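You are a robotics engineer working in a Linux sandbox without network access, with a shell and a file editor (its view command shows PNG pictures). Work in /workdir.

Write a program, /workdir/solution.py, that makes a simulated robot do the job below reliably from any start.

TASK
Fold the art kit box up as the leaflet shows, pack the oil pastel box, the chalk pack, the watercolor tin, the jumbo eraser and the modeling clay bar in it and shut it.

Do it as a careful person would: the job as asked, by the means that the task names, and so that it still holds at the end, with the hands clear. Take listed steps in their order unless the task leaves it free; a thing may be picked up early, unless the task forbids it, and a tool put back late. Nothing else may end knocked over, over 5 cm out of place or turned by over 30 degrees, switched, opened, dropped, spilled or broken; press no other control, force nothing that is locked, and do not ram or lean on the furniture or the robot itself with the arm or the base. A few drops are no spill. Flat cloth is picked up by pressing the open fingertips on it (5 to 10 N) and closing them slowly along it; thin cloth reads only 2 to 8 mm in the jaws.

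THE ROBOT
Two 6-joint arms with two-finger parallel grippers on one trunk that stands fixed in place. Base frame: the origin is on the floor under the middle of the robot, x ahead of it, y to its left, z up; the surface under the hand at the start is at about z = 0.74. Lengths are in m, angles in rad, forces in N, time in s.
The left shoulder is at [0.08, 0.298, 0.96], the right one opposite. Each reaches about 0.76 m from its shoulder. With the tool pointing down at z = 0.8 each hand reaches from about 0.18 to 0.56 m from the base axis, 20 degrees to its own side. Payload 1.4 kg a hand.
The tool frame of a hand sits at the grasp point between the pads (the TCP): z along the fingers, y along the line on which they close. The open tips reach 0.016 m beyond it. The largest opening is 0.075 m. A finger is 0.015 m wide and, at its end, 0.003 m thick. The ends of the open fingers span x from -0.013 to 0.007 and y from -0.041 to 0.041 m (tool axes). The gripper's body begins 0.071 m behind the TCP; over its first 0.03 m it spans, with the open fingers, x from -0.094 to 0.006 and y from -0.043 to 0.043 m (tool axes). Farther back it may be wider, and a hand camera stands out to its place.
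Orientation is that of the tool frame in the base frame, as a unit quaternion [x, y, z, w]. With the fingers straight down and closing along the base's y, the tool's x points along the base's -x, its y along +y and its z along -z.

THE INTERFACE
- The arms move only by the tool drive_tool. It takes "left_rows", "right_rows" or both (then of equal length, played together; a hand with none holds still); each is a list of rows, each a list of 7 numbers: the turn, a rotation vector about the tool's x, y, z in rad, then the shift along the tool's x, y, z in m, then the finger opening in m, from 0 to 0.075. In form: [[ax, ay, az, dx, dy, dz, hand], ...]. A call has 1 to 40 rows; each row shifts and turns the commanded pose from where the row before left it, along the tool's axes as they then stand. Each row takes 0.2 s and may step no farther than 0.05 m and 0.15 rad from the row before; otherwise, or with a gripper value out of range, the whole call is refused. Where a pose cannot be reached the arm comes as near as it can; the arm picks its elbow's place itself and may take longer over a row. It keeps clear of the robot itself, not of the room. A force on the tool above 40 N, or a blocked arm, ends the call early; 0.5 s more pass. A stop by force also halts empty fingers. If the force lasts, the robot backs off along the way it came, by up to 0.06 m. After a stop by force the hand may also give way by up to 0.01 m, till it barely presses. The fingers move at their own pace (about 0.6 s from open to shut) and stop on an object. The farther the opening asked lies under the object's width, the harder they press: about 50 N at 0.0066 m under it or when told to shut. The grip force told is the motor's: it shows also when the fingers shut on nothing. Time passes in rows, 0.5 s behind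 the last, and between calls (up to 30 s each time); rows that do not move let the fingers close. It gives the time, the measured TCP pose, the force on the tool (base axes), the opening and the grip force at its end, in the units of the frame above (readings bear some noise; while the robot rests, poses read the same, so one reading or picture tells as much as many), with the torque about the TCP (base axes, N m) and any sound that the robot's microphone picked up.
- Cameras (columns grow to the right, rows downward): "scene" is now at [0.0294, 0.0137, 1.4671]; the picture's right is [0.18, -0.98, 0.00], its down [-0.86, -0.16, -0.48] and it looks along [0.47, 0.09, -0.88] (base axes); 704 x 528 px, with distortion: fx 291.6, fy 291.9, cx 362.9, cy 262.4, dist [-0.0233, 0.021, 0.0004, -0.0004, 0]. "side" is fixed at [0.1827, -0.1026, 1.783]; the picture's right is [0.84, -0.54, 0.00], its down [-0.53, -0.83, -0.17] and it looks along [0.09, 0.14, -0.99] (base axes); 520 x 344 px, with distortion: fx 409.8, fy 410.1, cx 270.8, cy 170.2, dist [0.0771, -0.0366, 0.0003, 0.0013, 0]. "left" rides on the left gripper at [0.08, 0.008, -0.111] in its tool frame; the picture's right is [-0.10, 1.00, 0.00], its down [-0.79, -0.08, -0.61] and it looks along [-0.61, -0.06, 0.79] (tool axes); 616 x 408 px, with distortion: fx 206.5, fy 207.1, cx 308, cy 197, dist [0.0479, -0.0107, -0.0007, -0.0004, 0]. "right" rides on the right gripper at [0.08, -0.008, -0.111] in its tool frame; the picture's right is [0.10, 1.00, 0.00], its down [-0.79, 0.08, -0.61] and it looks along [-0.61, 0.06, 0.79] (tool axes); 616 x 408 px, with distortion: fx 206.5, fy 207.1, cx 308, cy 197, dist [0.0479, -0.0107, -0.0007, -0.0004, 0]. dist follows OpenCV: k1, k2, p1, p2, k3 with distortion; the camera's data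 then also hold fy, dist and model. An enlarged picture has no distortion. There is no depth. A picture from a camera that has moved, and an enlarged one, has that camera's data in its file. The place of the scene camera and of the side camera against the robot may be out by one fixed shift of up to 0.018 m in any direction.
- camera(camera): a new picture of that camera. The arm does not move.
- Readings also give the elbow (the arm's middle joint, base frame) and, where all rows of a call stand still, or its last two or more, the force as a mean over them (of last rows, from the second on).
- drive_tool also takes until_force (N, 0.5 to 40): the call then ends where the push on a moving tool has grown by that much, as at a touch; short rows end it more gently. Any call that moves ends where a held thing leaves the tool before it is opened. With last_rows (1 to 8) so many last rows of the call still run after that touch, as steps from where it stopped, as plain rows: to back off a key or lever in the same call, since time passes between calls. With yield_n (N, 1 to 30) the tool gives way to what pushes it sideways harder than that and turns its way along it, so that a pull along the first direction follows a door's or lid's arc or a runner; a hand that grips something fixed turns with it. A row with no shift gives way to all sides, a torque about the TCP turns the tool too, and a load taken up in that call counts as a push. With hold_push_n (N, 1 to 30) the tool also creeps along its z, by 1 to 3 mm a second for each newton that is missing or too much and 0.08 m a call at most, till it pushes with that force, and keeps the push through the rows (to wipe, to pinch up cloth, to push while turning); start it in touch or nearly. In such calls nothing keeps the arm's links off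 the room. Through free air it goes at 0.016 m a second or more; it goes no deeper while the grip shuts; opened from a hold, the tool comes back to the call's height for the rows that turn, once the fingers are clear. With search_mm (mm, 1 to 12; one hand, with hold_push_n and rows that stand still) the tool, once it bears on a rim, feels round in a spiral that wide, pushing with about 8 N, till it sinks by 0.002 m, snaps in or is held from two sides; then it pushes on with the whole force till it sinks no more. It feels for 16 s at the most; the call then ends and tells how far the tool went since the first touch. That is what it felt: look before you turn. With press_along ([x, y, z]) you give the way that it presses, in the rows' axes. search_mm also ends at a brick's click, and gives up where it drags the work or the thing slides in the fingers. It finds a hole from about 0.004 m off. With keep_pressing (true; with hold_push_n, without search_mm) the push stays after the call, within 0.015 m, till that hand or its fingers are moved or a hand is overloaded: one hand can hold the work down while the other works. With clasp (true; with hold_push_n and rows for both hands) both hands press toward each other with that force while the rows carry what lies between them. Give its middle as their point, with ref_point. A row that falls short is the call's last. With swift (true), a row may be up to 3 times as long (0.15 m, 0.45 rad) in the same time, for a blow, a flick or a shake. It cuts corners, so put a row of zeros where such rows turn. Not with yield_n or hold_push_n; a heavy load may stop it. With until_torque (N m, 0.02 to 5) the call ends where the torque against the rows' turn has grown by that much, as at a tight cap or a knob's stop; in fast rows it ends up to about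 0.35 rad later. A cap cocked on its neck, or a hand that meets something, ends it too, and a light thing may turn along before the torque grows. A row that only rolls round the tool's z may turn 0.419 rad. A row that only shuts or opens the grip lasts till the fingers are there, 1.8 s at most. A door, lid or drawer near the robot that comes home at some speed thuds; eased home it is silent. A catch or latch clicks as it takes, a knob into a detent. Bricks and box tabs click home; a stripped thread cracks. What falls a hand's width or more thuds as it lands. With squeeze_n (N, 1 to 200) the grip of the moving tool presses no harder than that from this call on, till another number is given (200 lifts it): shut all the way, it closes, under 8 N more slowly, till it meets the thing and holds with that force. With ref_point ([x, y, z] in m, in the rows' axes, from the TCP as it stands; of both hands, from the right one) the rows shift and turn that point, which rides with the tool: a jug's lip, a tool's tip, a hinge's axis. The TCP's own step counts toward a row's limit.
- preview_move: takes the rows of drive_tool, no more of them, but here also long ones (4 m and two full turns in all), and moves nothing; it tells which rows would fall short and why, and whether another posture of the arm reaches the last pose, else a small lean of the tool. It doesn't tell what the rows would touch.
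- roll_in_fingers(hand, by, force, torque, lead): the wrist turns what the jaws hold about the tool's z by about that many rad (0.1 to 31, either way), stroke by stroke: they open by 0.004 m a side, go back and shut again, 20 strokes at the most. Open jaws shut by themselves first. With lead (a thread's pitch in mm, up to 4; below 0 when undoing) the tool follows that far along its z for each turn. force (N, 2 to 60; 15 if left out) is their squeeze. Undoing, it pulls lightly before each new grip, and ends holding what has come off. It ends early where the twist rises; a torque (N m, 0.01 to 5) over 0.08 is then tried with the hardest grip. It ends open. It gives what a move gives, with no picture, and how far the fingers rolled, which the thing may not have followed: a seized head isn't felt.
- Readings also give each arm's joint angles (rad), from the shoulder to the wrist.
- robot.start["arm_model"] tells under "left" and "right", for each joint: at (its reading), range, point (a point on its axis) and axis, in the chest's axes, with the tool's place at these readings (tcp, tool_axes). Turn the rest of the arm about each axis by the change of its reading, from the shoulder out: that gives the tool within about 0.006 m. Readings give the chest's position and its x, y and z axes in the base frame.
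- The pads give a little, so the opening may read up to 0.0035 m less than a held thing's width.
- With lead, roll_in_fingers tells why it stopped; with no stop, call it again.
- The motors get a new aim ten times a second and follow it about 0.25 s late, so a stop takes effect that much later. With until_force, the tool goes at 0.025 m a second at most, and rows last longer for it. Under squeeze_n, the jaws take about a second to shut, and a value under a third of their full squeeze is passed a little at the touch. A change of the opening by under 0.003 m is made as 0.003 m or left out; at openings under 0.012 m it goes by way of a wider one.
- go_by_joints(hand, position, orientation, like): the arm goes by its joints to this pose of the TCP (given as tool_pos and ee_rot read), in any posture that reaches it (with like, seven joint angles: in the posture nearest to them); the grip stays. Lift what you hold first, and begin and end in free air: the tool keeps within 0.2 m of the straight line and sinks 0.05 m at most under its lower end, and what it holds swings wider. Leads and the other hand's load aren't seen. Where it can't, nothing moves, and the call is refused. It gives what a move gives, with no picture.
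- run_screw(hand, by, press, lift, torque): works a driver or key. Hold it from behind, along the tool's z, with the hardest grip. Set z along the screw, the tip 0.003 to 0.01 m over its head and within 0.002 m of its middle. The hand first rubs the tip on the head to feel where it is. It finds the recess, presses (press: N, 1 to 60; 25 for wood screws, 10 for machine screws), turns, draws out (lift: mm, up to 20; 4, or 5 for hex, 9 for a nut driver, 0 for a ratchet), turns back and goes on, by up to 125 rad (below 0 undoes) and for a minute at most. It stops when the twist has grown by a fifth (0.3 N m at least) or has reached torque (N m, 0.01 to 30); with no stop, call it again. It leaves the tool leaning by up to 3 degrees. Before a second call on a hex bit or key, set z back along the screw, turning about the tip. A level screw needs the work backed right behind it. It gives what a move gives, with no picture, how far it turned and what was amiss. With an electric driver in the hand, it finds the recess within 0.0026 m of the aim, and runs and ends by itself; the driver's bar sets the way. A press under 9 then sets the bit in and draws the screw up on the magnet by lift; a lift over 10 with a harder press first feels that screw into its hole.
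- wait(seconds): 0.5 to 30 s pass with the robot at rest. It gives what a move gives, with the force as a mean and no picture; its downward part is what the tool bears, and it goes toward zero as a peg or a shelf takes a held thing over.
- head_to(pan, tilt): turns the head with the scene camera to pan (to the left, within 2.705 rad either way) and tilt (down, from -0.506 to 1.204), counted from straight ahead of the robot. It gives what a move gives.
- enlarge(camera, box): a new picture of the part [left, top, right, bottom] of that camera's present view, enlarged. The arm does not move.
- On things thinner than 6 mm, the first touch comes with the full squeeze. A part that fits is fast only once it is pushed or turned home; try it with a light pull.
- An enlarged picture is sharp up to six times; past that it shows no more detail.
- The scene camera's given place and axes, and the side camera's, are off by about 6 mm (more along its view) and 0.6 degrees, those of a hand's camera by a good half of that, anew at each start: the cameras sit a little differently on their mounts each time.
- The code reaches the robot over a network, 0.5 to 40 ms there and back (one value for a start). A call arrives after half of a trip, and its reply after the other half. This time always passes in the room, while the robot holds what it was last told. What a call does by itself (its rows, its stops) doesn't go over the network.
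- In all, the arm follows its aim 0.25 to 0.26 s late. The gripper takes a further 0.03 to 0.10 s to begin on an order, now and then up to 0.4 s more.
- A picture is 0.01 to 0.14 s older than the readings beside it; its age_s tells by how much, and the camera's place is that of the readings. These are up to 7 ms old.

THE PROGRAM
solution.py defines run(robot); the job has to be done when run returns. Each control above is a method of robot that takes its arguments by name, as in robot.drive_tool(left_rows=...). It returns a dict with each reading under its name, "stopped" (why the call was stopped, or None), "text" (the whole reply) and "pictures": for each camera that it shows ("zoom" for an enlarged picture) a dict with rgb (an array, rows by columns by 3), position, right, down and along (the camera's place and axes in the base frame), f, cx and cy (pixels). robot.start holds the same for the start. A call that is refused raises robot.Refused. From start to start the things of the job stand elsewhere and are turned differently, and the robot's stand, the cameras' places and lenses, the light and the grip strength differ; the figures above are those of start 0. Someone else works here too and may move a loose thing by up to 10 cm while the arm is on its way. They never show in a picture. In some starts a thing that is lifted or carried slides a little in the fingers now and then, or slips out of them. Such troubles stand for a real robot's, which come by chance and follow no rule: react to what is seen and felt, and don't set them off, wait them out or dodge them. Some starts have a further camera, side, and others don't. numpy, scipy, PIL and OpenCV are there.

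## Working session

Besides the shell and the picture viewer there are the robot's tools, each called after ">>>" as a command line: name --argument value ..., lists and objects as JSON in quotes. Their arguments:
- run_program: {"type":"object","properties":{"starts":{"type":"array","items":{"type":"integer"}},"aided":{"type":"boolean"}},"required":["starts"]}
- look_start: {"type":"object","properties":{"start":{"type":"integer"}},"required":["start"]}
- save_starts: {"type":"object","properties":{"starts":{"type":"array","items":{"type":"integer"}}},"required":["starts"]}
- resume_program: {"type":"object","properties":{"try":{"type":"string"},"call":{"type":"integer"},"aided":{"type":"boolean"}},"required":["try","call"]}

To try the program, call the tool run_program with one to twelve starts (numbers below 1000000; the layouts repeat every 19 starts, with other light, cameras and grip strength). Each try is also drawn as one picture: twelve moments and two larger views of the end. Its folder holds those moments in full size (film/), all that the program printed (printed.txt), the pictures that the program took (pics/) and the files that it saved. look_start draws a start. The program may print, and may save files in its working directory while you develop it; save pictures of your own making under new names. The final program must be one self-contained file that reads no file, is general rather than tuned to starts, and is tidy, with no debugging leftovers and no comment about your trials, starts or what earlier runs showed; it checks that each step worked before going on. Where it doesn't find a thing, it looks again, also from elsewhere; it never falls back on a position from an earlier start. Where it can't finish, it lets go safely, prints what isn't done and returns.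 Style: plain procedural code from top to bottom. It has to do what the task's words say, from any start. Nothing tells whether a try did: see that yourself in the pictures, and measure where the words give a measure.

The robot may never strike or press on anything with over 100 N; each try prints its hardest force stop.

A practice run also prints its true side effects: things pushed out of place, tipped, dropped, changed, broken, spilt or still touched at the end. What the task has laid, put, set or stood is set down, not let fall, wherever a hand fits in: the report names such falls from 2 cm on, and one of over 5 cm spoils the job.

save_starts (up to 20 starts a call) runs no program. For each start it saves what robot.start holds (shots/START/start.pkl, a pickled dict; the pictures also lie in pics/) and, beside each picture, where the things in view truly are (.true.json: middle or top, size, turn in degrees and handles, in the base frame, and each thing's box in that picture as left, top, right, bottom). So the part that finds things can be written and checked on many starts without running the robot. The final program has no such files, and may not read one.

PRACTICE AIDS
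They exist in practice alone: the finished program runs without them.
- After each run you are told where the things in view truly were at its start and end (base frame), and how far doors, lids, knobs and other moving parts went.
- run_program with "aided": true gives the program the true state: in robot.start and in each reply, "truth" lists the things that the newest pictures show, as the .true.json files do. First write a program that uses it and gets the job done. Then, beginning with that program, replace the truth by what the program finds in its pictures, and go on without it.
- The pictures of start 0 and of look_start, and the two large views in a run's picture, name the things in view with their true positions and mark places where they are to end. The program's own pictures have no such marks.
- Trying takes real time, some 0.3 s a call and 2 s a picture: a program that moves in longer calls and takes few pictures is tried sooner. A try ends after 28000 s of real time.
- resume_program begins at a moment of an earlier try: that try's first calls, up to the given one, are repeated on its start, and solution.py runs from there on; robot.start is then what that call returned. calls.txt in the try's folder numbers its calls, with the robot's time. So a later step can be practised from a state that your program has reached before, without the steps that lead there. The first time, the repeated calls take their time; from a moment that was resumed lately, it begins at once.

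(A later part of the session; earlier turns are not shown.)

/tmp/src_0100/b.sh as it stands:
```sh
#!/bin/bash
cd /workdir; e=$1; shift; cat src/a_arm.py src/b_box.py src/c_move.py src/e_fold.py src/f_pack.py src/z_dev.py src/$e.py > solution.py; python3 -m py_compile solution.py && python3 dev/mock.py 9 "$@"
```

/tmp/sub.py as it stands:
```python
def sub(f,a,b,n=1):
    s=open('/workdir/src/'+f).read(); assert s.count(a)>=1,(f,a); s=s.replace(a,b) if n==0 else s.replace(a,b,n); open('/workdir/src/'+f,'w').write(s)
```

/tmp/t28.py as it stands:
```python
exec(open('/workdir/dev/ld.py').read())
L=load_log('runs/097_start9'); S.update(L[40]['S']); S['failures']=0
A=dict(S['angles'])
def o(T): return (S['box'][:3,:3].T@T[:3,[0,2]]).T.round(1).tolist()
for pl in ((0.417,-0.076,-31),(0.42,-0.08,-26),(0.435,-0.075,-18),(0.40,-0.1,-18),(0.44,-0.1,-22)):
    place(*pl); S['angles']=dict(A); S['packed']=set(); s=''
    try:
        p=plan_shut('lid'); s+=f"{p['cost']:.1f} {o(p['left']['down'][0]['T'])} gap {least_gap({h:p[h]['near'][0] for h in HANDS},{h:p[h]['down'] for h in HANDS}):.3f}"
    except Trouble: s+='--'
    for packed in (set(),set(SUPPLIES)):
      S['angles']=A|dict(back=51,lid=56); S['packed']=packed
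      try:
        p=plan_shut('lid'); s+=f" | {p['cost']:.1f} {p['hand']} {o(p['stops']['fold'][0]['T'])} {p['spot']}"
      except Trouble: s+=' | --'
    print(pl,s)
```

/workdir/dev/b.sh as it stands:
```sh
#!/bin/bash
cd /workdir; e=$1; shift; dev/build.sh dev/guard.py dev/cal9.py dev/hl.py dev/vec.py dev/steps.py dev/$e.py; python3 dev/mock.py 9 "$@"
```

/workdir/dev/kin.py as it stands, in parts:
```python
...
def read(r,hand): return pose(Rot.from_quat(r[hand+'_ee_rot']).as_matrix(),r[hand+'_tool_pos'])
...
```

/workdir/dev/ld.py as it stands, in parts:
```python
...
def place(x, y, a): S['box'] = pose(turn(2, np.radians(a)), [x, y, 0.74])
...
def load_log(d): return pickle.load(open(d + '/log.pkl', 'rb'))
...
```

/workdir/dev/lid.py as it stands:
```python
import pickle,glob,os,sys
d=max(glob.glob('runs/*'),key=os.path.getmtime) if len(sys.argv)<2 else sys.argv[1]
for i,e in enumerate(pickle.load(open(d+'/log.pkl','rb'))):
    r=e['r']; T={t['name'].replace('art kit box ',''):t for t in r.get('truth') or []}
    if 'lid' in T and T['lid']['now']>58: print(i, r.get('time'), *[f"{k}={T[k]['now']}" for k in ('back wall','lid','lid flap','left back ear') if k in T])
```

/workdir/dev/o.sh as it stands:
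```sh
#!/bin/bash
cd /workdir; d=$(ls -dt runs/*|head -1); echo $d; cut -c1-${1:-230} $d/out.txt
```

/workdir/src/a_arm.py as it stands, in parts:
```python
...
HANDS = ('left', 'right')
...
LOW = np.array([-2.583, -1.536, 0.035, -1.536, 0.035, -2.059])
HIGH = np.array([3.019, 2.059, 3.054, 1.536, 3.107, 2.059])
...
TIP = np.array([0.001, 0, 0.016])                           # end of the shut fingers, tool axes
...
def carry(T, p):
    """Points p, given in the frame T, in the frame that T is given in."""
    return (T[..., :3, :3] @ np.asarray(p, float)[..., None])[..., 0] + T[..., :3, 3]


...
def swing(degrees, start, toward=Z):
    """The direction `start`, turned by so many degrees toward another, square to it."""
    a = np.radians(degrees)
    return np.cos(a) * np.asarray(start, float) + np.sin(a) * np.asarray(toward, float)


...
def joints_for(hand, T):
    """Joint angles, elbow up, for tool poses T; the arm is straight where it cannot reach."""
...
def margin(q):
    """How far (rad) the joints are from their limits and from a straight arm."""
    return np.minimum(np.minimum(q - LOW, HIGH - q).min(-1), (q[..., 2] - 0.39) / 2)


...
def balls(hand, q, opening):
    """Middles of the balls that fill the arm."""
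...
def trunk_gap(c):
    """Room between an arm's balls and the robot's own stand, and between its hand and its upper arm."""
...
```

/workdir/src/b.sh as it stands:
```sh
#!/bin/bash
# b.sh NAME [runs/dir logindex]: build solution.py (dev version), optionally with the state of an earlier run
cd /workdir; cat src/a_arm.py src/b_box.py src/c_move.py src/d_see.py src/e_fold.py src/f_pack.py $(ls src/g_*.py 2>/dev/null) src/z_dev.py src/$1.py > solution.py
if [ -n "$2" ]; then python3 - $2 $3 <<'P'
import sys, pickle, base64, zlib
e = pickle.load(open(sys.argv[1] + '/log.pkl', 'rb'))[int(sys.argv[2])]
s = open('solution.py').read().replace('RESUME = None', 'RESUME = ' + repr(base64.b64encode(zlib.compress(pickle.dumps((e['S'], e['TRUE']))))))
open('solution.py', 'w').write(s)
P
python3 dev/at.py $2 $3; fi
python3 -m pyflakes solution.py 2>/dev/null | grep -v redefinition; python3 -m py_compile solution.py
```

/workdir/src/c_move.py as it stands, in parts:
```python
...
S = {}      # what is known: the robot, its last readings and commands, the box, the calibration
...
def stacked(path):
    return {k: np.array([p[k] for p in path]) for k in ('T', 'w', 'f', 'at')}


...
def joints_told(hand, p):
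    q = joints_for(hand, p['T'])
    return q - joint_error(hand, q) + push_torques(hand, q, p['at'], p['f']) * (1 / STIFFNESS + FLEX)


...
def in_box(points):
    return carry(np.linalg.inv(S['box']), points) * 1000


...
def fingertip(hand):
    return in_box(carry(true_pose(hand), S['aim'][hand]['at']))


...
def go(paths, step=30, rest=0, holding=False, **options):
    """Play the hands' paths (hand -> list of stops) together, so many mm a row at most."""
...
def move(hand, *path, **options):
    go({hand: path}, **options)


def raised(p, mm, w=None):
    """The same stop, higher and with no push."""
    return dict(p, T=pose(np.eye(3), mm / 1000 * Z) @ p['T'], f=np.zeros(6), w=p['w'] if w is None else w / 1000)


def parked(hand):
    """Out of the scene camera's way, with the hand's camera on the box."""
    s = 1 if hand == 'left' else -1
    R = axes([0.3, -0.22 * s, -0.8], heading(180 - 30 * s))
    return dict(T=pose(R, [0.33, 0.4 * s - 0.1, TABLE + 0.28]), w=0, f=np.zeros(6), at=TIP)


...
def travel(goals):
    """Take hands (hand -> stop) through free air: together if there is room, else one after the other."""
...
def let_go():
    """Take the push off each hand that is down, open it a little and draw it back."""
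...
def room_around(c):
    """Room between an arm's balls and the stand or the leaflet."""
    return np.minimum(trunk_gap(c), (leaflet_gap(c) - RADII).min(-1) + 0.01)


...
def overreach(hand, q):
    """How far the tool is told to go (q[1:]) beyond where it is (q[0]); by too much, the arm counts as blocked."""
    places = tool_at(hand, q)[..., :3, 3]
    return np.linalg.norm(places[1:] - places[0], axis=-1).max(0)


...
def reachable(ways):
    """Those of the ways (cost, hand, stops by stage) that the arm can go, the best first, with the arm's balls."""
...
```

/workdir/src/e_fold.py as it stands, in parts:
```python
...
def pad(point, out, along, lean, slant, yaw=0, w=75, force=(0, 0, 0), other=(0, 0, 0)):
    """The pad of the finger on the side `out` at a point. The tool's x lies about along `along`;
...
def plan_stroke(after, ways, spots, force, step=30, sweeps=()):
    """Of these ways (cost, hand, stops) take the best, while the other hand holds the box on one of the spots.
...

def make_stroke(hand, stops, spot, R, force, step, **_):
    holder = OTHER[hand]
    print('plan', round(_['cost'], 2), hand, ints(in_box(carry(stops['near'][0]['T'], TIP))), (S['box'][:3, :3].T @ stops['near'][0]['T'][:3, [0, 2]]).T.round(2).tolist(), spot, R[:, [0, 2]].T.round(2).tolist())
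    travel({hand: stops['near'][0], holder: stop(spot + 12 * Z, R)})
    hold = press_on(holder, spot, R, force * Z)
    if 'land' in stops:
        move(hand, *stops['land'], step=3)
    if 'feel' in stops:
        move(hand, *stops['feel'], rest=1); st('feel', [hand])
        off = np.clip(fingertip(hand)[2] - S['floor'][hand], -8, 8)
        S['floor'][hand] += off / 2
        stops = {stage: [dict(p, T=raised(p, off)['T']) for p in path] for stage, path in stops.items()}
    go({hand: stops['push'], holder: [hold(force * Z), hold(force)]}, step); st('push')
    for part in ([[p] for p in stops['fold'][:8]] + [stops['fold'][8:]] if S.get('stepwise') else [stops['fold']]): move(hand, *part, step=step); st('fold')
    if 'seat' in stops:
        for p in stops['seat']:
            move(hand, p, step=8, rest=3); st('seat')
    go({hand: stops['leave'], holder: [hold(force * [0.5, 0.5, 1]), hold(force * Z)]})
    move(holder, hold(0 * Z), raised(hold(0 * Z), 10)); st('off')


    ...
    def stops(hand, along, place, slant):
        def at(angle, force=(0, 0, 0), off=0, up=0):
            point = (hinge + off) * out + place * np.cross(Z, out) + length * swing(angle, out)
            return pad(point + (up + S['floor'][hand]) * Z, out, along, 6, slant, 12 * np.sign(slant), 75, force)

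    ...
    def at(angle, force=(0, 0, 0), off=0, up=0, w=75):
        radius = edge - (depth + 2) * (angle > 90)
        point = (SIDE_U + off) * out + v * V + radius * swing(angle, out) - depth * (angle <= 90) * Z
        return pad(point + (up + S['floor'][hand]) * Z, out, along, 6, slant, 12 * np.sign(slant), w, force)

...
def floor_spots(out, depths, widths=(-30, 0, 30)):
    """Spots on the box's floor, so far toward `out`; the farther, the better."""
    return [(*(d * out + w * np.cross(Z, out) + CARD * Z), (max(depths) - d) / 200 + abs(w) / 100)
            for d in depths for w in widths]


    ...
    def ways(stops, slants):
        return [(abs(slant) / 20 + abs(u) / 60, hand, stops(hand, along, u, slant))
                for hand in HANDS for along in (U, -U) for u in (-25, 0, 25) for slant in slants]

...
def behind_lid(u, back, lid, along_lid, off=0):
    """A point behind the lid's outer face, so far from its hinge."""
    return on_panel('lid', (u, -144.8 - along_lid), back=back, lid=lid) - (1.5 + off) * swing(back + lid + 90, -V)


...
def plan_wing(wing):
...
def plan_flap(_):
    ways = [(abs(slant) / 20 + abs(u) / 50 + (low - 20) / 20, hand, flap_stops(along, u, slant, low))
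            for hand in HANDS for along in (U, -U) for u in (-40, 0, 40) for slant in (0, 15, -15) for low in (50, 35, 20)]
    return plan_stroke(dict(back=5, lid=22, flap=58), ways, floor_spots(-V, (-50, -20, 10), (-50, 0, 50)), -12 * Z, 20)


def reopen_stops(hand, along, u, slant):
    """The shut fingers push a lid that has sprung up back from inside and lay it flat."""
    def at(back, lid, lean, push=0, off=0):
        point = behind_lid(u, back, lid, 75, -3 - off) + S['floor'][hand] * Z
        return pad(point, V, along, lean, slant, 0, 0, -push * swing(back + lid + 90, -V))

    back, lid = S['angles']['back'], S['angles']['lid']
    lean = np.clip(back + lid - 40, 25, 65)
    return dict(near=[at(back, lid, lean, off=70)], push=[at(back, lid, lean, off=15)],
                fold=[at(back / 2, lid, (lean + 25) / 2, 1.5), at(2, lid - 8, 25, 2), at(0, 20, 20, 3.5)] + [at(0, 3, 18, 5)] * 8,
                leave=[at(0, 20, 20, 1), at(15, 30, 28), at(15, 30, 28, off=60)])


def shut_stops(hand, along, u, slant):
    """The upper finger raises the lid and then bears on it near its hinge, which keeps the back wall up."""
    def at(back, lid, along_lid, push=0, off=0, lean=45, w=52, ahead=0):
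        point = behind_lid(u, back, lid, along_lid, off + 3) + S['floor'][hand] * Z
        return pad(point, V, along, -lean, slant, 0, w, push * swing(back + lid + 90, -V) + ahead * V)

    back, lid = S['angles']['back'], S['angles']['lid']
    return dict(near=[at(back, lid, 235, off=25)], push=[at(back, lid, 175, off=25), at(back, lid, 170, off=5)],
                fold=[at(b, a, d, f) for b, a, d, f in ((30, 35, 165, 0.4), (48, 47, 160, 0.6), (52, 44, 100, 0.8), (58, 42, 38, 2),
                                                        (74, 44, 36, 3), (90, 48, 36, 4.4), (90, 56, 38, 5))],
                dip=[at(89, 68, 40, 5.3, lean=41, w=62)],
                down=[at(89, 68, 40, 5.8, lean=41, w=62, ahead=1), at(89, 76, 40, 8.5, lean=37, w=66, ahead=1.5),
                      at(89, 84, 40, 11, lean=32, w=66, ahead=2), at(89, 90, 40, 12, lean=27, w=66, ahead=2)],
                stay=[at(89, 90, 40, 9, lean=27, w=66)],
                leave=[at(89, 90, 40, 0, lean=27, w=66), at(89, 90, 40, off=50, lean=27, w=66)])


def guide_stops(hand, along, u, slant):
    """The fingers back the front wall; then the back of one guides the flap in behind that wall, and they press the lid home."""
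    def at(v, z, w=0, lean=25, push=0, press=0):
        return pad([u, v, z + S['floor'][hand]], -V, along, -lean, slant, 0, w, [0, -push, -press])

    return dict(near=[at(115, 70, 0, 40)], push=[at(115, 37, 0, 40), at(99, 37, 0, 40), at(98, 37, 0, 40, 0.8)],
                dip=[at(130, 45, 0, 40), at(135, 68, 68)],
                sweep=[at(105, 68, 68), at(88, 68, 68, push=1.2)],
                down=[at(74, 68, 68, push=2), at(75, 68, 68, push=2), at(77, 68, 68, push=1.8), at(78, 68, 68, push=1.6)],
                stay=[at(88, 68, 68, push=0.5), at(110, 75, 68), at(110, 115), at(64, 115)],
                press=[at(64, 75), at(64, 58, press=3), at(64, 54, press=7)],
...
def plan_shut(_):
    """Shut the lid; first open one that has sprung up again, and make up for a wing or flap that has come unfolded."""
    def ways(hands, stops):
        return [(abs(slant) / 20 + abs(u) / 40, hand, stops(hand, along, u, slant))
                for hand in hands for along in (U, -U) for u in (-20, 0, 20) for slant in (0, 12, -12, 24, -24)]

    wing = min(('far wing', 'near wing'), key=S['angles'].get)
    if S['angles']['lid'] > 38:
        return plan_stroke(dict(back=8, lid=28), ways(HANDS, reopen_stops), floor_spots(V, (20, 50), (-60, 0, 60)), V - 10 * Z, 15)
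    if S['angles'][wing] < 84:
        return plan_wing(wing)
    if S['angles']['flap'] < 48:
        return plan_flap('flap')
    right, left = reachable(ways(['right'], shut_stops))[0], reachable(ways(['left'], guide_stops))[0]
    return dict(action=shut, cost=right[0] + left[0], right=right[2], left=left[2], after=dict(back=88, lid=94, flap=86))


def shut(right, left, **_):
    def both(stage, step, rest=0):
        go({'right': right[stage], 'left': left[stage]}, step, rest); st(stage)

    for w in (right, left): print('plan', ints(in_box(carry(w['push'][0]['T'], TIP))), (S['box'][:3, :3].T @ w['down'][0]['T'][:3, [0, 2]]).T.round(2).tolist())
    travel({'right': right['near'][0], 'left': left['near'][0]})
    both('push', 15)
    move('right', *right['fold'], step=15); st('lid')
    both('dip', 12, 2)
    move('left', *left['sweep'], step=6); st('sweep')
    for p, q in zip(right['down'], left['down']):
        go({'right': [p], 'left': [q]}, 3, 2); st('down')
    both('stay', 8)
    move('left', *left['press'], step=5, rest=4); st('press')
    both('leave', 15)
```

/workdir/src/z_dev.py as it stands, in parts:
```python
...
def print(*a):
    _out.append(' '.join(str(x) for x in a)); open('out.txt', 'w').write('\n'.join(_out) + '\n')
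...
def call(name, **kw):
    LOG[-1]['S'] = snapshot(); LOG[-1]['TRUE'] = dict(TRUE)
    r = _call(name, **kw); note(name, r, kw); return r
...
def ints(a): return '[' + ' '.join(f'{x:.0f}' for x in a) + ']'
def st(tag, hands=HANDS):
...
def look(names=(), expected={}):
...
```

```bash
cd /workdir && cat > dev/why.py <<'E'
def why(stops, hand):
    names=[f'{k}{i}' for k,v in stops.items() for i in range(len(v))]
    p = stacked([p for stage in stops.values() for p in stage]); q = np.array([joints_for(hand, p['T']), joints_told(hand, p)])
    m=margin(q).min(0); c=balls(hand,q,p['w']); g=np.minimum(room_around(c[0]),trunk_gap(c[1])); k=m.argmin(); j=margin(q)[:,k].argmin(); lim=np.minimum(q[j,k]-LOW,HIGH-q[j,k])
    return min(m.min(), g.min()*6), f"m {m.min():.2f} at {names[k]} j{lim.argmin()+1} q3 {q[j,k,2]:.2f} gap {g.min():.3f} at {names[g.argmin()]} over {overreach(hand,q).max():.3f}"
def whys(f, hand, opts, n=2):
    for r in sorted([(*why(f(hand,*o),hand),o) for o in opts],key=lambda r:-r[0])[:n]: print('  ',f.__name__,hand,r[1:])
E
cat > /tmp/t29.py <<'E'
exec(open('/workdir/dev/ld.py').read()); exec(open('/workdir/dev/why.py').read())
L=load_log('runs/097_start9'); S.update(L[40]['S']); S['failures']=0
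A=dict(S['angles']); opts=[(a,u,s) for a in (U,-U) for u in (-20,0,20) for s in (0,12,-12,24,-24)]
place(0.417,-0.076,-31); whys(shut_stops,'right',opts); whys(guide_stops,'left',opts)
place(0.42,-0.08,-26); S['angles']=A|dict(back=51,lid=56)
for h in HANDS: whys(reopen_stops,h,opts)
E
python3 /tmp/t29.py
```

```text
   shut_stops right ('m 0.30 at near0 j4 q3 1.85 gap 0.005 at near0 over 0.043', (array([-1., -0., -0.]), 20, -24))
   shut_stops right ('m 0.45 at near0 j4 q3 1.98 gap -0.005 at push0 over 0.043', (array([-1., -0., -0.]), 20, -12))
   guide_stops left ('m 0.45 at dip0 j5 q3 1.30 gap 0.088 at dip0 over 0.035', (array([-1., -0., -0.]), -20, 24))
   guide_stops left ('m 0.38 at dip0 j5 q3 1.15 gap 0.071 at dip0 over 0.036', (array([-1., -0., -0.]), 0, 24))
   reopen_stops left ('m 0.13 at fold3 j3 q3 0.65 gap -0.000 at fold3 over 0.034', (array([-1., -0., -0.]), -20, 24))
   reopen_stops left ('m -0.08 at fold3 j3 q3 0.24 gap 0.015 at fold3 over 0.034', (array([-1., -0., -0.]), 0, 24))
   reopen_stops right ('m -0.87 at near0 j4 q3 0.24 gap 0.031 at fold3 over 0.025', (array([1., 0., 0.]), 20, -24))
   reopen_stops right ('m -0.88 at near0 j4 q3 0.24 gap 0.015 at fold3 over 0.023', (array([1., 0., 0.]), 0, -24))
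```

```bash
cd /workdir && cat > /tmp/p1.py <<'E'
exec(open('/tmp/sub.py').read())
sub('e_fold.py', "point = behind_lid(u, back, lid, 75, -3 - off)", "point = behind_lid(u, back, lid, np.interp(back + lid, [20, 70], [45, 75]), -3 - off)")
sub('e_fold.py', "lean = np.clip(back + lid - 40, 25, 65)", "lean = np.clip(back + lid - 40, 35, 65)")
sub('e_fold.py', """(lean + 25) / 2, 1.5), at(2, lid - 8, 25, 2), at(0, 20, 20, 3.5)] + [at(0, 3, 18, 5)] * 8,
                leave=[at(0, 20, 20, 1), at(15, 30, 28), at(15, 30, 28, off=60)])""", """(lean + 35) / 2, 1.5), at(2, lid - 8, 35, 2), at(0, 20, 32, 4)] + [at(0, 3, 30, 7)] * 8,
                leave=[at(0, 20, 32, 1), at(15, 30, 35), at(15, 30, 35, off=60)])""")
sub('e_fold.py', "near=[at(back, lid, 235, off=25)], push=[at(back, lid, 175, off=25), at(back, lid, 170, off=5)]", "near=[at(back, lid, 205, off=18, lean=32)], push=[at(back, lid, 172, off=18, lean=38), at(back, lid, 165, off=5, lean=40)]")
E
cd src && python3 /tmp/p1.py; cd ..; python3 /tmp/t29.py; python3 /tmp/t28.py
```

```text
   shut_stops right ('m 0.40 at fold0 j4 q3 2.03 gap 0.029 at near0 over 0.043', (array([-1., -0., -0.]), 20, -24))
   shut_stops right ('m 0.58 at fold0 j4 q3 2.15 gap 0.014 at push0 over 0.043', (array([-1., -0., -0.]), 20, -12))
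   guide_stops left ('m 0.45 at dip0 j5 q3 1.30 gap 0.088 at dip0 over 0.035', (array([-1., -0., -0.]), -20, 24))
   guide_stops left ('m 0.38 at dip0 j5 q3 1.15 gap 0.071 at dip0 over 0.036', (array([-1., -0., -0.]), 0, 24))
   reopen_stops left ('m 0.29 at fold3 j2 q3 0.96 gap 0.042 at fold3 over 0.054', (array([-1., -0., -0.]), 0, 24))
   reopen_stops left ('m 0.17 at fold3 j3 q3 0.74 gap 0.060 at fold3 over 0.055', (array([-1., -0., -0.]), 20, 24))
   reopen_stops right ('m -0.87 at near0 j4 q3 0.24 gap 0.048 at near0 over 0.027', (array([1., 0., 0.]), 20, -24))
   reopen_stops right ('m -0.88 at near0 j4 q3 0.24 gap 0.040 at fold3 over 0.025', (array([1., 0., 0.]), 0, -24))
(0.417, -0.076, -31) 2.2 [[-1.0, 0.0, -0.2], [0.2, -0.4, -0.9]] gap 0.118 | -- | --
(0.42, -0.08, -26) 1.2 [[-1.0, -0.0, -0.2], [0.2, -0.4, -0.9]] gap 0.116 | -- | --
(0.435, -0.075, -18) 0.5 [[-1.0, 0.0, 0.0], [-0.0, -0.4, -0.9]] gap 0.118 | -- | --
(0.4, -0.1, -18) 0.5 [[-1.0, 0.0, 0.0], [-0.0, -0.4, -0.9]] gap 0.117 | -- | --
(0.44, -0.1, -22) 0.7 [[-1.0, -0.0, -0.2], [0.2, -0.4, -0.9]] gap 0.115 | -- | --
```

```bash
cd /workdir && cat > /tmp/p1.py <<'E'
exec(open('/tmp/sub.py').read())
sub('e_fold.py', """        return plan_stroke(dict(back=8, lid=28), ways(HANDS, reopen_stops), floor_spots(V, (20, 50), (-60, 0, 60)), V - 10 * Z, 15)
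""", """        cost, _, stops, _ = reachable(ways(['left'], reopen_stops))[0]
        return dict(action=reopen, cost=cost, stops=stops, after=dict(back=8, lid=28))
""")
sub('e_fold.py', """def shut(right""", """def reopen(stops, **_):
    travel({'left': stops['near'][0], 'right': parked('right')})
    for stage in ('push', 'fold', 'leave'):
        move('left', *stops[stage], step=15); st(stage)


def shut(right""")
E
cd src && python3 /tmp/p1.py; cat > x13.py <<'E'
def once():
    plan = plan_shut('lid'); print('==', S['reading']['time'], plan['after'])
    try: plan['action'](**plan)
    except Trouble as t: print('trouble', t); let_go()
    look(list(plan['after']) + ['back', 'lid'], plan['after'])
def main():
    once()
    if S['angles']['lid'] < 80: once()
    else: call('wait', seconds=10); call('camera', camera='scene'); st('end', [])
CRUTCH = 0
E
cd ..; src/b.sh x13 runs/097_start9 40
```

```text
log 40 enlarge None -> call ['601', '851.8', 's', 'enlarge']
```

>>> resume_program --try "runs/097_start9" --call 601 --aided true

```text
start 9: the program ran to its end; ended at 910 s after 42 calls; force stops 0; side effects: none; picture: runs/099_start9/film.png
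truly, at the start (base frame, m): art kit box middle [0.394, -0.123, 0.741], turned 172.0 degrees; oil pastel box middle [0.494, 0.243, 0.754], turned -76.0 degrees; art kit box inside top [0.394, -0.125, 0.743], turned 172.0 degrees; chalk pack middle [0.416, 0.239, 0.755], turned -80.0 degrees; watercolor tin middle [0.347, 0.213, 0.753], turned -76.0 degrees; jumbo eraser middle [0.281, 0.212, 0.754], turned -80.0 degrees; modeling clay bar middle [0.227, 0.188, 0.755], turned -76.0 degrees; art kit box right side middle [0.257, -0.105, 0.741], turned to 0.0 degrees (shut 90.0, open 0.0); art kit box right front ear middle [0.273, 0.012, 0.741], turned to -0.0 degrees (shut 90.0, open 0.0); art kit box front wall middle [0.41, -0.006, 0.741], turned to -0.0 degrees (shut 90.0, open 0.0); art kit box wall top middle [0.414, 0.024, 0.741], turned to -0.0 degrees (shut 90.0, open 0.0); supplies mat middle [0.366, 0.223, 0.742], turned -78.0 degrees; art kit box right back ear middle [0.242, -0.221, 0.741], turned to 0.0 degrees (shut 90.0, open 0.0); art kit box inner wall middle [0.418, 0.053, 0.741], turned to -0.0 degrees (shut 90.0, open 0.0); art kit box back wall middle [0.378, -0.24, 0.741], turned to -0.0 degrees (shut 90.0, open 0.0); art kit box left front ear middle [0.546, -0.025, 0.741], turned to -0.0 degrees (shut 90.0, open 0.0)
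truly, at the end (base frame, m): art kit box middle [0.421, -0.074, 0.741], turned 153.0 degrees; oil pastel box middle [0.494, 0.243, 0.754], turned -76.0 degrees; art kit box inside top [0.42, -0.076, 0.743], turned 153.0 degrees; chalk pack middle [0.416, 0.239, 0.755], turned -80.0 degrees; watercolor tin middle [0.347, 0.213, 0.753], turned -76.0 degrees; jumbo eraser middle [0.281, 0.212, 0.754], turned -80.0 degrees; modeling clay bar middle [0.227, 0.188, 0.755], turned -76.0 degrees; art kit box lid flap middle [0.326, -0.257, 0.947], turned to 33.8 degrees (shut 90.0, open 0.0); supplies mat middle [0.366, 0.223, 0.742], turned -78.0 degrees; art kit box left lid wing middle [0.442, -0.261, 0.859], turned to 96.9 degrees (shut 90.0, open 0.0); art kit box lid middle [0.341, -0.228, 0.847], turned to 35.3 degrees (shut 90.0, open 0.0); art kit box right lid wing middle [0.257, -0.165, 0.859], turned to 97.7 degrees (shut 90.0, open 0.0); art kit box wall top middle [0.461, 0.005, 0.795], turned to 80.9 degrees (shut 90.0, open 0.0); art kit box front wall middle [0.463, 0.007, 0.768], turned to 89.5 degrees (shut 90.0, open 0.0); art kit box right side middle [0.321, -0.023, 0.768], turned to 89.3 degrees (shut 90.0, open 0.0); art kit box inner wall middle [0.46, 0.001, 0.77], turned to 98.3 degrees (shut 90.0, open 0.0)
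truly, parts that move: art kit box right side turns from 90 (shut) to 0 (open) degrees: 0 at the start, 0 to 89.6 on the way, 89.3 at the end; art kit box right front ear turns from 90 (shut) to 0 (open) degrees: -0 at the start, -0 to 89.6 on the way, 89.6 at the end; art kit box front wall turns from 90 (shut) to 0 (open) degrees: -0 at the start, -0 to 89.5 on the way, 89.5 at the end; art kit box wall top turns from 90 (shut) to 0 (open) degrees: -0 at the start, -0 to 80.9 on the way, 80.9 at the end; art kit box right back ear turns from 90 (shut) to 0 (open) degrees: 0 at the start, 0 to 90 on the way, 84.1 at the end; art kit box inner wall turns from 90 (shut) to 0 (open) degrees: -0 at the start, -0 to 98.4 on the way, 98.3 at the end; art kit box back wall turns from 90 (shut) to 0 (open) degrees: -0 at the start, -0 to 90.5 on the way, 30.1 at the end; art kit box left front ear turns from 90 (shut) to 0 (open) degrees: -0 at the start, -0 to 89.6 on the way, 89.6 at the end
```

```bash
cd /workdir && dev/o.sh 200; python3 dev/lid.py
```

```text
runs/099_start9
== 851.8 {'back': 88, 'lid': 94, 'flap': 86}
plan [17 -331 40] [[-0.98, -0.0, 0.21], [-0.16, 0.66, -0.74]]
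plan [0 115 37] [[-0.98, -0.0, -0.21], [0.19, -0.42, -0.89]]
2 push |l [-3 92 30] e[-3 -6 -7] F[-0 1 1] w0 |r [18 -298 65] e[-2 1 0] F[0 -1 0] w52 |box [3 -3 2] -32 0 lid=22
3 lid |l [-3 92 30] e[-3 -6 -7] F[-0 1 1] w0 |r [20 -63 78] e[0 -0 -2] F[0 2 -3] w52 |box [5 -2 1] -30 0 far_back=90 near_back=90 back=90 lid=52
4 dip |l [-1 132 61] e[-1 -3 -8] F[-0 1 1] w68 |r [22 -56 75] e[2 1 0] F[0 2 -5] w63 |box [6 2 1] -30 0 lid=57
5 sweep |l [-2 91 60] e[-2 3 -8] F[-0 -1 0] w67 |r [22 -56 75] e[2 1 0] F[-0 2 -5] w63 |box [6 2 1] -30 0 flap=64
6 down |l [-2 76 58] e[-2 2 -10] F[-0 -2 0] w67 |r [22 -56 77] e[2 2 2] F[0 4 -6] w62 |box [5 2 1] -30 0 lid=53 flap=87
7 down |l [-2 77 58] e[-2 2 -10] F[-0 -2 1] w67 |r [22 -54 77] e[2 1 8] F[-1 7 -11] w67 |box [5 5 1] -30 0 flap=89
8 down |l [-3 82 61] e[-3 5 -7] F[1 -3 -1] w67 |r [23 -50 78] e[3 4 13] F[-1 6 -15] w67 |box [6 9 1] -30 0 flap=88
9 down |l [-3 85 61] e[-3 7 -7] F[1 -3 -1] w67 |r [23 -49 77] e[3 3 17] F[-1 6 -18] w67 |box [6 10 1] -30 0 
10 stay |l [-1 62 109] e[-1 -2 -6] F[-0 0 1] w0 |r [24 -51 60] e[4 2 -0] F[-0 1 -9] w67 |box [6 7 1] -30 0 back=87 lid=86 flap=54
11 press |l [1 62 58] e[1 -2 4] F[0 0 -7] w0 |r [24 -51 57] e[4 1 -3] F[-0 -0 -8] w67 |box [6 7 1] -30 0 lid=91 flap=11
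12 leave |l [-0 62 114] e[-0 -2 -6] F[-0 1 2] w0 |r [21 -54 110] e[1 -1 0] F[-0 1 -0] w66 |box [6 9 1] -30 0 back=86 lid=73 flap=32
look 0 @16 m0.95 0.426 -0.068 -29 back=50(86) lid=51(52) flap=34(34) | err [0 -0] -0.5
== 890.8 {'back': 8, 'lid': 28}
18 push |l [-23 -97 108] e[-3 -2 -5] F[-1 1 -0] w0 |box [3 -4 1] -30 0 far=89 far_back=86 near_back=87 back=49 lid=52 flap=34
19 fold |l [-28 -192 5] e[-8 -3 -1] F[1 -0 -7] w0 |box [4 -49 101] -31 58 far_back=84 near_back=85 back=33 lid=25
20 leave |l [-21 -143 94] e[-1 -1 -7] F[-0 1 1] w0 |box [-1 -8 1] -27 0 back=30 lid=35
look 1 @24 m0.95 0.420 -0.069 -26 back=29(30) lid=37(35) | err [-0 0] -0.5
end t 910.3
box 0.421 -0.074 -27 far=89 near=89 far_front=90 near_front=90 far_back=84 near_back=84 front=90 top=81 inner=98 back=30 lid=35 far_wing=97 near_wing=98 flap=34 {'kit': '[421 -74]', 'pastel': '[494 24
10 879.3 back wall=87.2 lid=86.3 lid flap=54.4 left back ear=89.4
11 883.4 back wall=87.5 lid=90.8 lid flap=10.6 left back ear=89.5
12 885.6 back wall=85.5 lid=72.8 lid flap=32.1 left back ear=89.3
```

```bash
cd /workdir && python3 - <<'E'
s=open('/workdir/src/e_fold.py').read()
a=s.index('def reopen_stops')
s=s[:a]+'''def reopen_stops(hand, along, u, slant):
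    """The shut fingers draw a lid that has sprung up back by its flap and lay it flat."""
    def at(back, lid, over, push=0):
        point = behind_lid(u, back, lid, 166, -3 - over) + S['floor'][hand] * Z
        return pad(point, V, along, 5, slant, 0, 0, -push * swing(back + lid + 90, -V))

    back, lid = S['angles']['back'], S['angles']['lid']
    return dict(near=[raised(at(back, lid, 62), 15)], push=[at(back, lid, 62)],
                fold=[at(0.7 * back, 0.8 * lid, 30, 0.5), at(0.35 * back, 0.7 * lid, 15, 0.8), at(2, 0.5 * lid, 3, 1)] + [at(0, 3, 0, 1.5)] * 8,
                leave=[at(5, 25, 5), at(25, 35, 25), at(25, 35, 65)])


def shut_stops(hand, along, u, slant):
    """The upper finger raises the lid and then bears on it near its hinge, which keeps the back wall up."""
    def at(back, lid, along_lid, push=0, off=0, lean=45, w=52):
        point = behind_lid(u, back, lid, along_lid, off + 3) + S['floor'][hand] * Z
        return pad(point, V, along, -lean, slant, 0, w, push * swing(back + lid + 90, -V) + push / 12 * V * (lid > 70))

    back, lid = S['angles']['back'], S['angles']['lid']
    return dict(near=[at(back, lid, 205, off=18, lean=32)], push=[at(back, lid, 172, off=18, lean=38), at(back, lid, 165, off=5, lean=40)],
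                fold=[at(b, a, d, f) for b, a, d, f in ((30, 35, 165, 0.4), (48, 47, 160, 0.6), (52, 44, 100, 0.8), (58, 42, 38, 2),
                                                        (74, 44, 36, 3), (90, 48, 36, 4.4), (90, 56, 38, 5))],
                dip=[at(89, 70, 44, 5.2, lean=40, w=64)],
                sweep=[at(89, 71, 44, 6.2, lean=40, w=64)],
                down=[at(89, 74, 44, 6.8, lean=38, w=66), at(89, 79, 44, 7.5, lean=35, w=66),
                      at(89, 85, 44, 10, lean=31, w=66), at(89, 90, 44, 12.5, lean=27, w=66)],
                stay=[at(89, 90, 44, 9, lean=27, w=66)],
                leave=[at(89, 90, 44, 0, lean=27, w=66), at(89, 90, 44, off=50, lean=27, w=66)])


def guide_stops(hand, along, u, slant):
    """The fingers back the front wall; then the back of one guides the flap in behind that wall, and they press the lid home."""
    def at(v, z, w=0, lean=22, push=0, press=0):
        return pad([u, v, z + S['floor'][hand]], -V, along, -lean, slant, 0, w, [0, -push, -press])

    return dict(near=[at(115, 70, 0, 40)], push=[at(115, 37, 0, 40), at(99, 37, 0, 40), at(98, 37, 0, 40, 0.8)],
                dip=[at(130, 45, 0, 40), at(135, 92, 68)],
                sweep=[at(105, 92, 68), at(90, 92, 68, push=1.2), at(75, 92, 68, push=2.6)],
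                down=[at(74, 80, 68, push=2.6), at(74, 64, 68, push=2.6), at(75, 63, 68, push=2.5), at(77, 63, 68, push=2.2)],
                stay=[at(88, 63, 68, push=0.5), at(110, 70, 68), at(110, 110), at(64, 110)],
                press=[at(64, 70), at(64, 54, press=3), at(64, 50, press=7)],
                leave=[at(64, 54), at(64, 115)])


def plan_shut(_):
    """Shut the lid; first open one that has sprung up again, and make up for a wing or flap that has come unfolded."""
    def ways(hand, stops):
        return [(abs(slant) / 20 + abs(u) / 40, hand, stops(hand, along, u, slant))
                for along in (U, -U) for u in (-20, 0, 20) for slant in (0, 12, -12, 24, -24)]

    wing = min(('far wing', 'near wing'), key=S['angles'].get)
    if S['angles']['lid'] > 38:
        return plan_stroke(dict(back=12, lid=28), ways('right', reopen_stops), floor_spots(V, (20, 50)), V - 14 * Z, 15)
    if S['angles'][wing] < 84:
        return plan_wing(wing)
    if S['angles']['flap'] < 48:
        return plan_flap('flap')
    right, left = reachable(ways('right', shut_stops))[0], reachable(ways('left', guide_stops))[0]
    return dict(action=shut, cost=right[0] + left[0], right=right[2], left=left[2], after=dict(back=88, lid=94, flap=86))


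def shut(right, left, **_):
    def both(stage, step, rest=0):
        go({'right': right[stage], 'left': left[stage]}, step, rest); st(stage)

    for w in (right, left): print('plan', ints(in_box(carry(w['push'][0]['T'], TIP))), (S['box'][:3, :3].T @ w['down'][0]['T'][:3, [0, 2]]).T.round(2).tolist())
    travel({'right': right['near'][0], 'left': left['near'][0]})
    both('push', 15)
    move('right', *right['fold'], step=15); st('lid')
    both('dip', 12, 2)
    both('sweep', 6, 2)
    left = shifted(left, np.clip(92 + S['floor']['left'] - fingertip('left')[2], 0, 9))
    for p, q in zip(right['down'], left['down']):
        go({'right': [p], 'left': [q]}, 3, 2); st('down')
    both('stay', 8)
    move('left', *left['press'], step=5, rest=4); st('press')
    both('leave', 15)
'''
s=s.replace("""        stops = {stage: [dict(p, T=raised(p, off)['T']) for p in path] for stage, path in stops.items()}
""","""        stops = shifted(stops, off)
""")
s=s.replace("def make_stroke(", '''def shifted(stops, mm):
    """All stops of a stroke, so much higher."""
    return {stage: [dict(p, T=raised(p, mm)['T']) for p in path] for stage, path in stops.items()}


def make_stroke(''')
open('/workdir/src/e_fold.py','w').write(s)
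E
python3 /tmp/t28.py; src/b.sh x13 runs/097_start9 40
```

```text
(0.417, -0.076, -31) 2.2 [[-1.0, -0.0, -0.2], [0.2, -0.4, -0.9]] gap 0.117 | -- | --
(0.42, -0.08, -26) 1.2 [[-1.0, 0.0, -0.2], [0.2, -0.4, -0.9]] gap 0.114 | 3.9 right [[-1.0, 0.0, -0.2], [0.2, -0.1, -1.0]] [-30.  20.   3.] | 2.9 right [[-1.0, 0.0, -0.2], [0.2, -0.1, -1.0]] [36. 38. 20.]
(0.435, -0.075, -18) 0.5 [[-1.0, 0.0, 0.0], [-0.0, -0.4, -0.9]] gap 0.117 | 3.3 right [[-1.0, 0.0, -0.2], [0.2, -0.1, -1.0]] [-30.  20.   3.] | 1.6 right [[-1.0, 0.0, -0.2], [0.2, -0.1, -1.0]] [36. 38. 20.]
(0.4, -0.1, -18) 0.6 [[-1.0, 0.0, 0.0], [-0.0, -0.4, -0.9]] gap 0.115 | 3.3 right [[-1.0, 0.0, -0.2], [0.2, -0.1, -1.0]] [-30.  20.   3.] | 1.9 right [[-1.0, 0.0, -0.2], [0.2, -0.1, -1.0]] [-58. -28.  21.]
(0.44, -0.1, -22) 0.7 [[-1.0, -0.0, -0.2], [0.2, -0.4, -0.9]] gap 0.114 | 3.2 right [[-1.0, -0.0, -0.2], [0.2, -0.1, -1.0]] [-30.  20.   3.] | 1.4 right [[-1.0, -0.0, -0.2], [0.2, -0.1, -1.0]] [36. 38. 20.]
log 40 enlarge None -> call ['601', '851.8', 's', 'enlarge']
```

```bash
cd /workdir; ls; cat src/b.sh; wc -l src/*.py; cat src/x13.py; cat src/x8.py
```

```text
__pycache__
bak
dev
pics
runs
shots
solution.py
src
start0
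#!/bin/bash
# b.sh NAME [runs/dir logindex]: build solution.py (dev version), optionally with the state of an earlier run
cd /workdir; cat src/a_arm.py src/b_box.py src/c_move.py src/d_see.py src/e_fold.py src/f_pack.py $(ls src/g_*.py 2>/dev/null) src/z_dev.py src/$1.py > solution.py
if [ -n "$2" ]; then python3 - $2 $3 <<'P'
import sys, pickle, base64, zlib
e = pickle.load(open(sys.argv[1] + '/log.pkl', 'rb'))[int(sys.argv[2])]
s = open('solution.py').read().replace('RESUME = None', 'RESUME = ' + repr(base64.b64encode(zlib.compress(pickle.dumps((e['S'], e['TRUE']))))))
open('solution.py', 'w').write(s)
P
python3 dev/at.py $2 $3; fi
python3 -m pyflakes solution.py 2>/dev/null | grep -v redefinition; python3 -m py_compile solution.py
   172 src/a_arm.py
    97 src/b_box.py
   336 src/c_move.py
   373 src/d_see.py
   445 src/e_fold.py
   262 src/f_pack.py
    81 src/g_main.py
     5 src/x1.py
    14 src/x10.py
     3 src/x11.py
    23 src/x12.py
    10 src/x13.py
     5 src/x2.py
    32 src/x3.py
    36 src/x4.py
    12 src/x5.py
     5 src/x6.py
    33 src/x7.py
     4 src/x8.py
    16 src/x9.py
   116 src/z_dev.py
  2080 total
def once():
    plan = plan_shut('lid'); print('==', S['reading']['time'], plan['after'])
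    try: plan['action'](**plan)
    except Trouble as t: print('trouble', t); let_go()
    look(list(plan['after']) + ['back', 'lid'], plan['after'])
def main():
    once()
    if S['angles']['lid'] < 80: once()
    else: call('wait', seconds=10); call('camera', camera='scene'); st('end', [])
CRUTCH = 0
CRUTCH = 0
def main():
    job()
    call('wait', seconds=30); look(('back',))
```

>>> resume_program --try "runs/097_start9" --call 601 --aided true

```text
start 9: the program ran to its end; ended at 910 s after 39 calls; force stops 0; side effects: none; picture: runs/100_start9/film.png
truly, at the start (base frame, m): art kit box middle [0.394, -0.123, 0.741], turned 172.0 degrees; oil pastel box middle [0.494, 0.243, 0.754], turned -76.0 degrees; art kit box inside top [0.394, -0.125, 0.743], turned 172.0 degrees; chalk pack middle [0.416, 0.239, 0.755], turned -80.0 degrees; watercolor tin middle [0.347, 0.213, 0.753], turned -76.0 degrees; jumbo eraser middle [0.281, 0.212, 0.754], turned -80.0 degrees; modeling clay bar middle [0.227, 0.188, 0.755], turned -76.0 degrees; art kit box right side middle [0.257, -0.105, 0.741], turned to 0.0 degrees (shut 90.0, open 0.0); art kit box right front ear middle [0.273, 0.012, 0.741], turned to -0.0 degrees (shut 90.0, open 0.0); art kit box front wall middle [0.41, -0.006, 0.741], turned to -0.0 degrees (shut 90.0, open 0.0); art kit box wall top middle [0.414, 0.024, 0.741], turned to -0.0 degrees (shut 90.0, open 0.0); supplies mat middle [0.366, 0.223, 0.742], turned -78.0 degrees; art kit box right back ear middle [0.242, -0.221, 0.741], turned to 0.0 degrees (shut 90.0, open 0.0); art kit box inner wall middle [0.418, 0.053, 0.741], turned to -0.0 degrees (shut 90.0, open 0.0); art kit box back wall middle [0.378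, -0.24, 0.741], turned to -0.0 degrees (shut 90.0, open 0.0); art kit box left front ear middle [0.546, -0.025, 0.741], turned to -0.0 degrees (shut 90.0, open 0.0)
truly, at the end (base frame, m): art kit box middle [0.425, -0.072, 0.741], turned 151.0 degrees; oil pastel box middle [0.494, 0.243, 0.754], turned -76.0 degrees; art kit box inside top [0.425, -0.074, 0.743], turned 151.0 degrees; chalk pack middle [0.416, 0.239, 0.755], turned -80.0 degrees; watercolor tin middle [0.347, 0.213, 0.753], turned -76.0 degrees; jumbo eraser middle [0.281, 0.212, 0.754], turned -80.0 degrees; modeling clay bar middle [0.227, 0.188, 0.755], turned -76.0 degrees; supplies mat middle [0.366, 0.223, 0.742], turned -78.0 degrees; art kit box lid middle [0.372, -0.17, 0.867], turned to 51.0 degrees (shut 90.0, open 0.0); art kit box left lid wing middle [0.473, -0.202, 0.867], turned to 97.4 degrees (shut 90.0, open 0.0); art kit box lid flap middle [0.387, -0.142, 0.966], turned to 40.6 degrees (shut 90.0, open 0.0); art kit box wall top middle [0.468, 0.006, 0.795], turned to 81.1 degrees (shut 90.0, open 0.0); art kit box right side middle [0.327, -0.018, 0.768], turned to 89.4 degrees (shut 90.0, open 0.0); art kit box front wall middle [0.469, 0.008, 0.768], turned to 89.5 degrees (shut 90.0, open 0.0); art kit box inner wall middle [0.466, 0.002, 0.77], turned to 98.1 degrees (shut 90.0, open 0.0); art kit box left back ear middle [0.455, -0.191, 0.768], turned to 86.3 degrees (shut 90.0, open 0.0)
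truly, parts that move: art kit box right side turns from 90 (shut) to 0 (open) degrees: 0 at the start, 0 to 89.5 on the way, 89.4 at the end; art kit box right front ear turns from 90 (shut) to 0 (open) degrees: -0 at the start, -0 to 89.6 on the way, 89.6 at the end; art kit box front wall turns from 90 (shut) to 0 (open) degrees: -0 at the start, -0 to 89.5 on the way, 89.5 at the end; art kit box wall top turns from 90 (shut) to 0 (open) degrees: -0 at the start, -0 to 81.1 on the way, 81.1 at the end; art kit box right back ear turns from 90 (shut) to 0 (open) degrees: 0 at the start, 0 to 90 on the way, 86.6 at the end; art kit box inner wall turns from 90 (shut) to 0 (open) degrees: -0 at the start, -0 to 98.3 on the way, 98.1 at the end; art kit box back wall turns from 90 (shut) to 0 (open) degrees: -0 at the start, -0 to 90.5 on the way, 48.8 at the end; art kit box left front ear turns from 90 (shut) to 0 (open) degrees: -0 at the start, -0 to 89.6 on the way, 89.6 at the end
```

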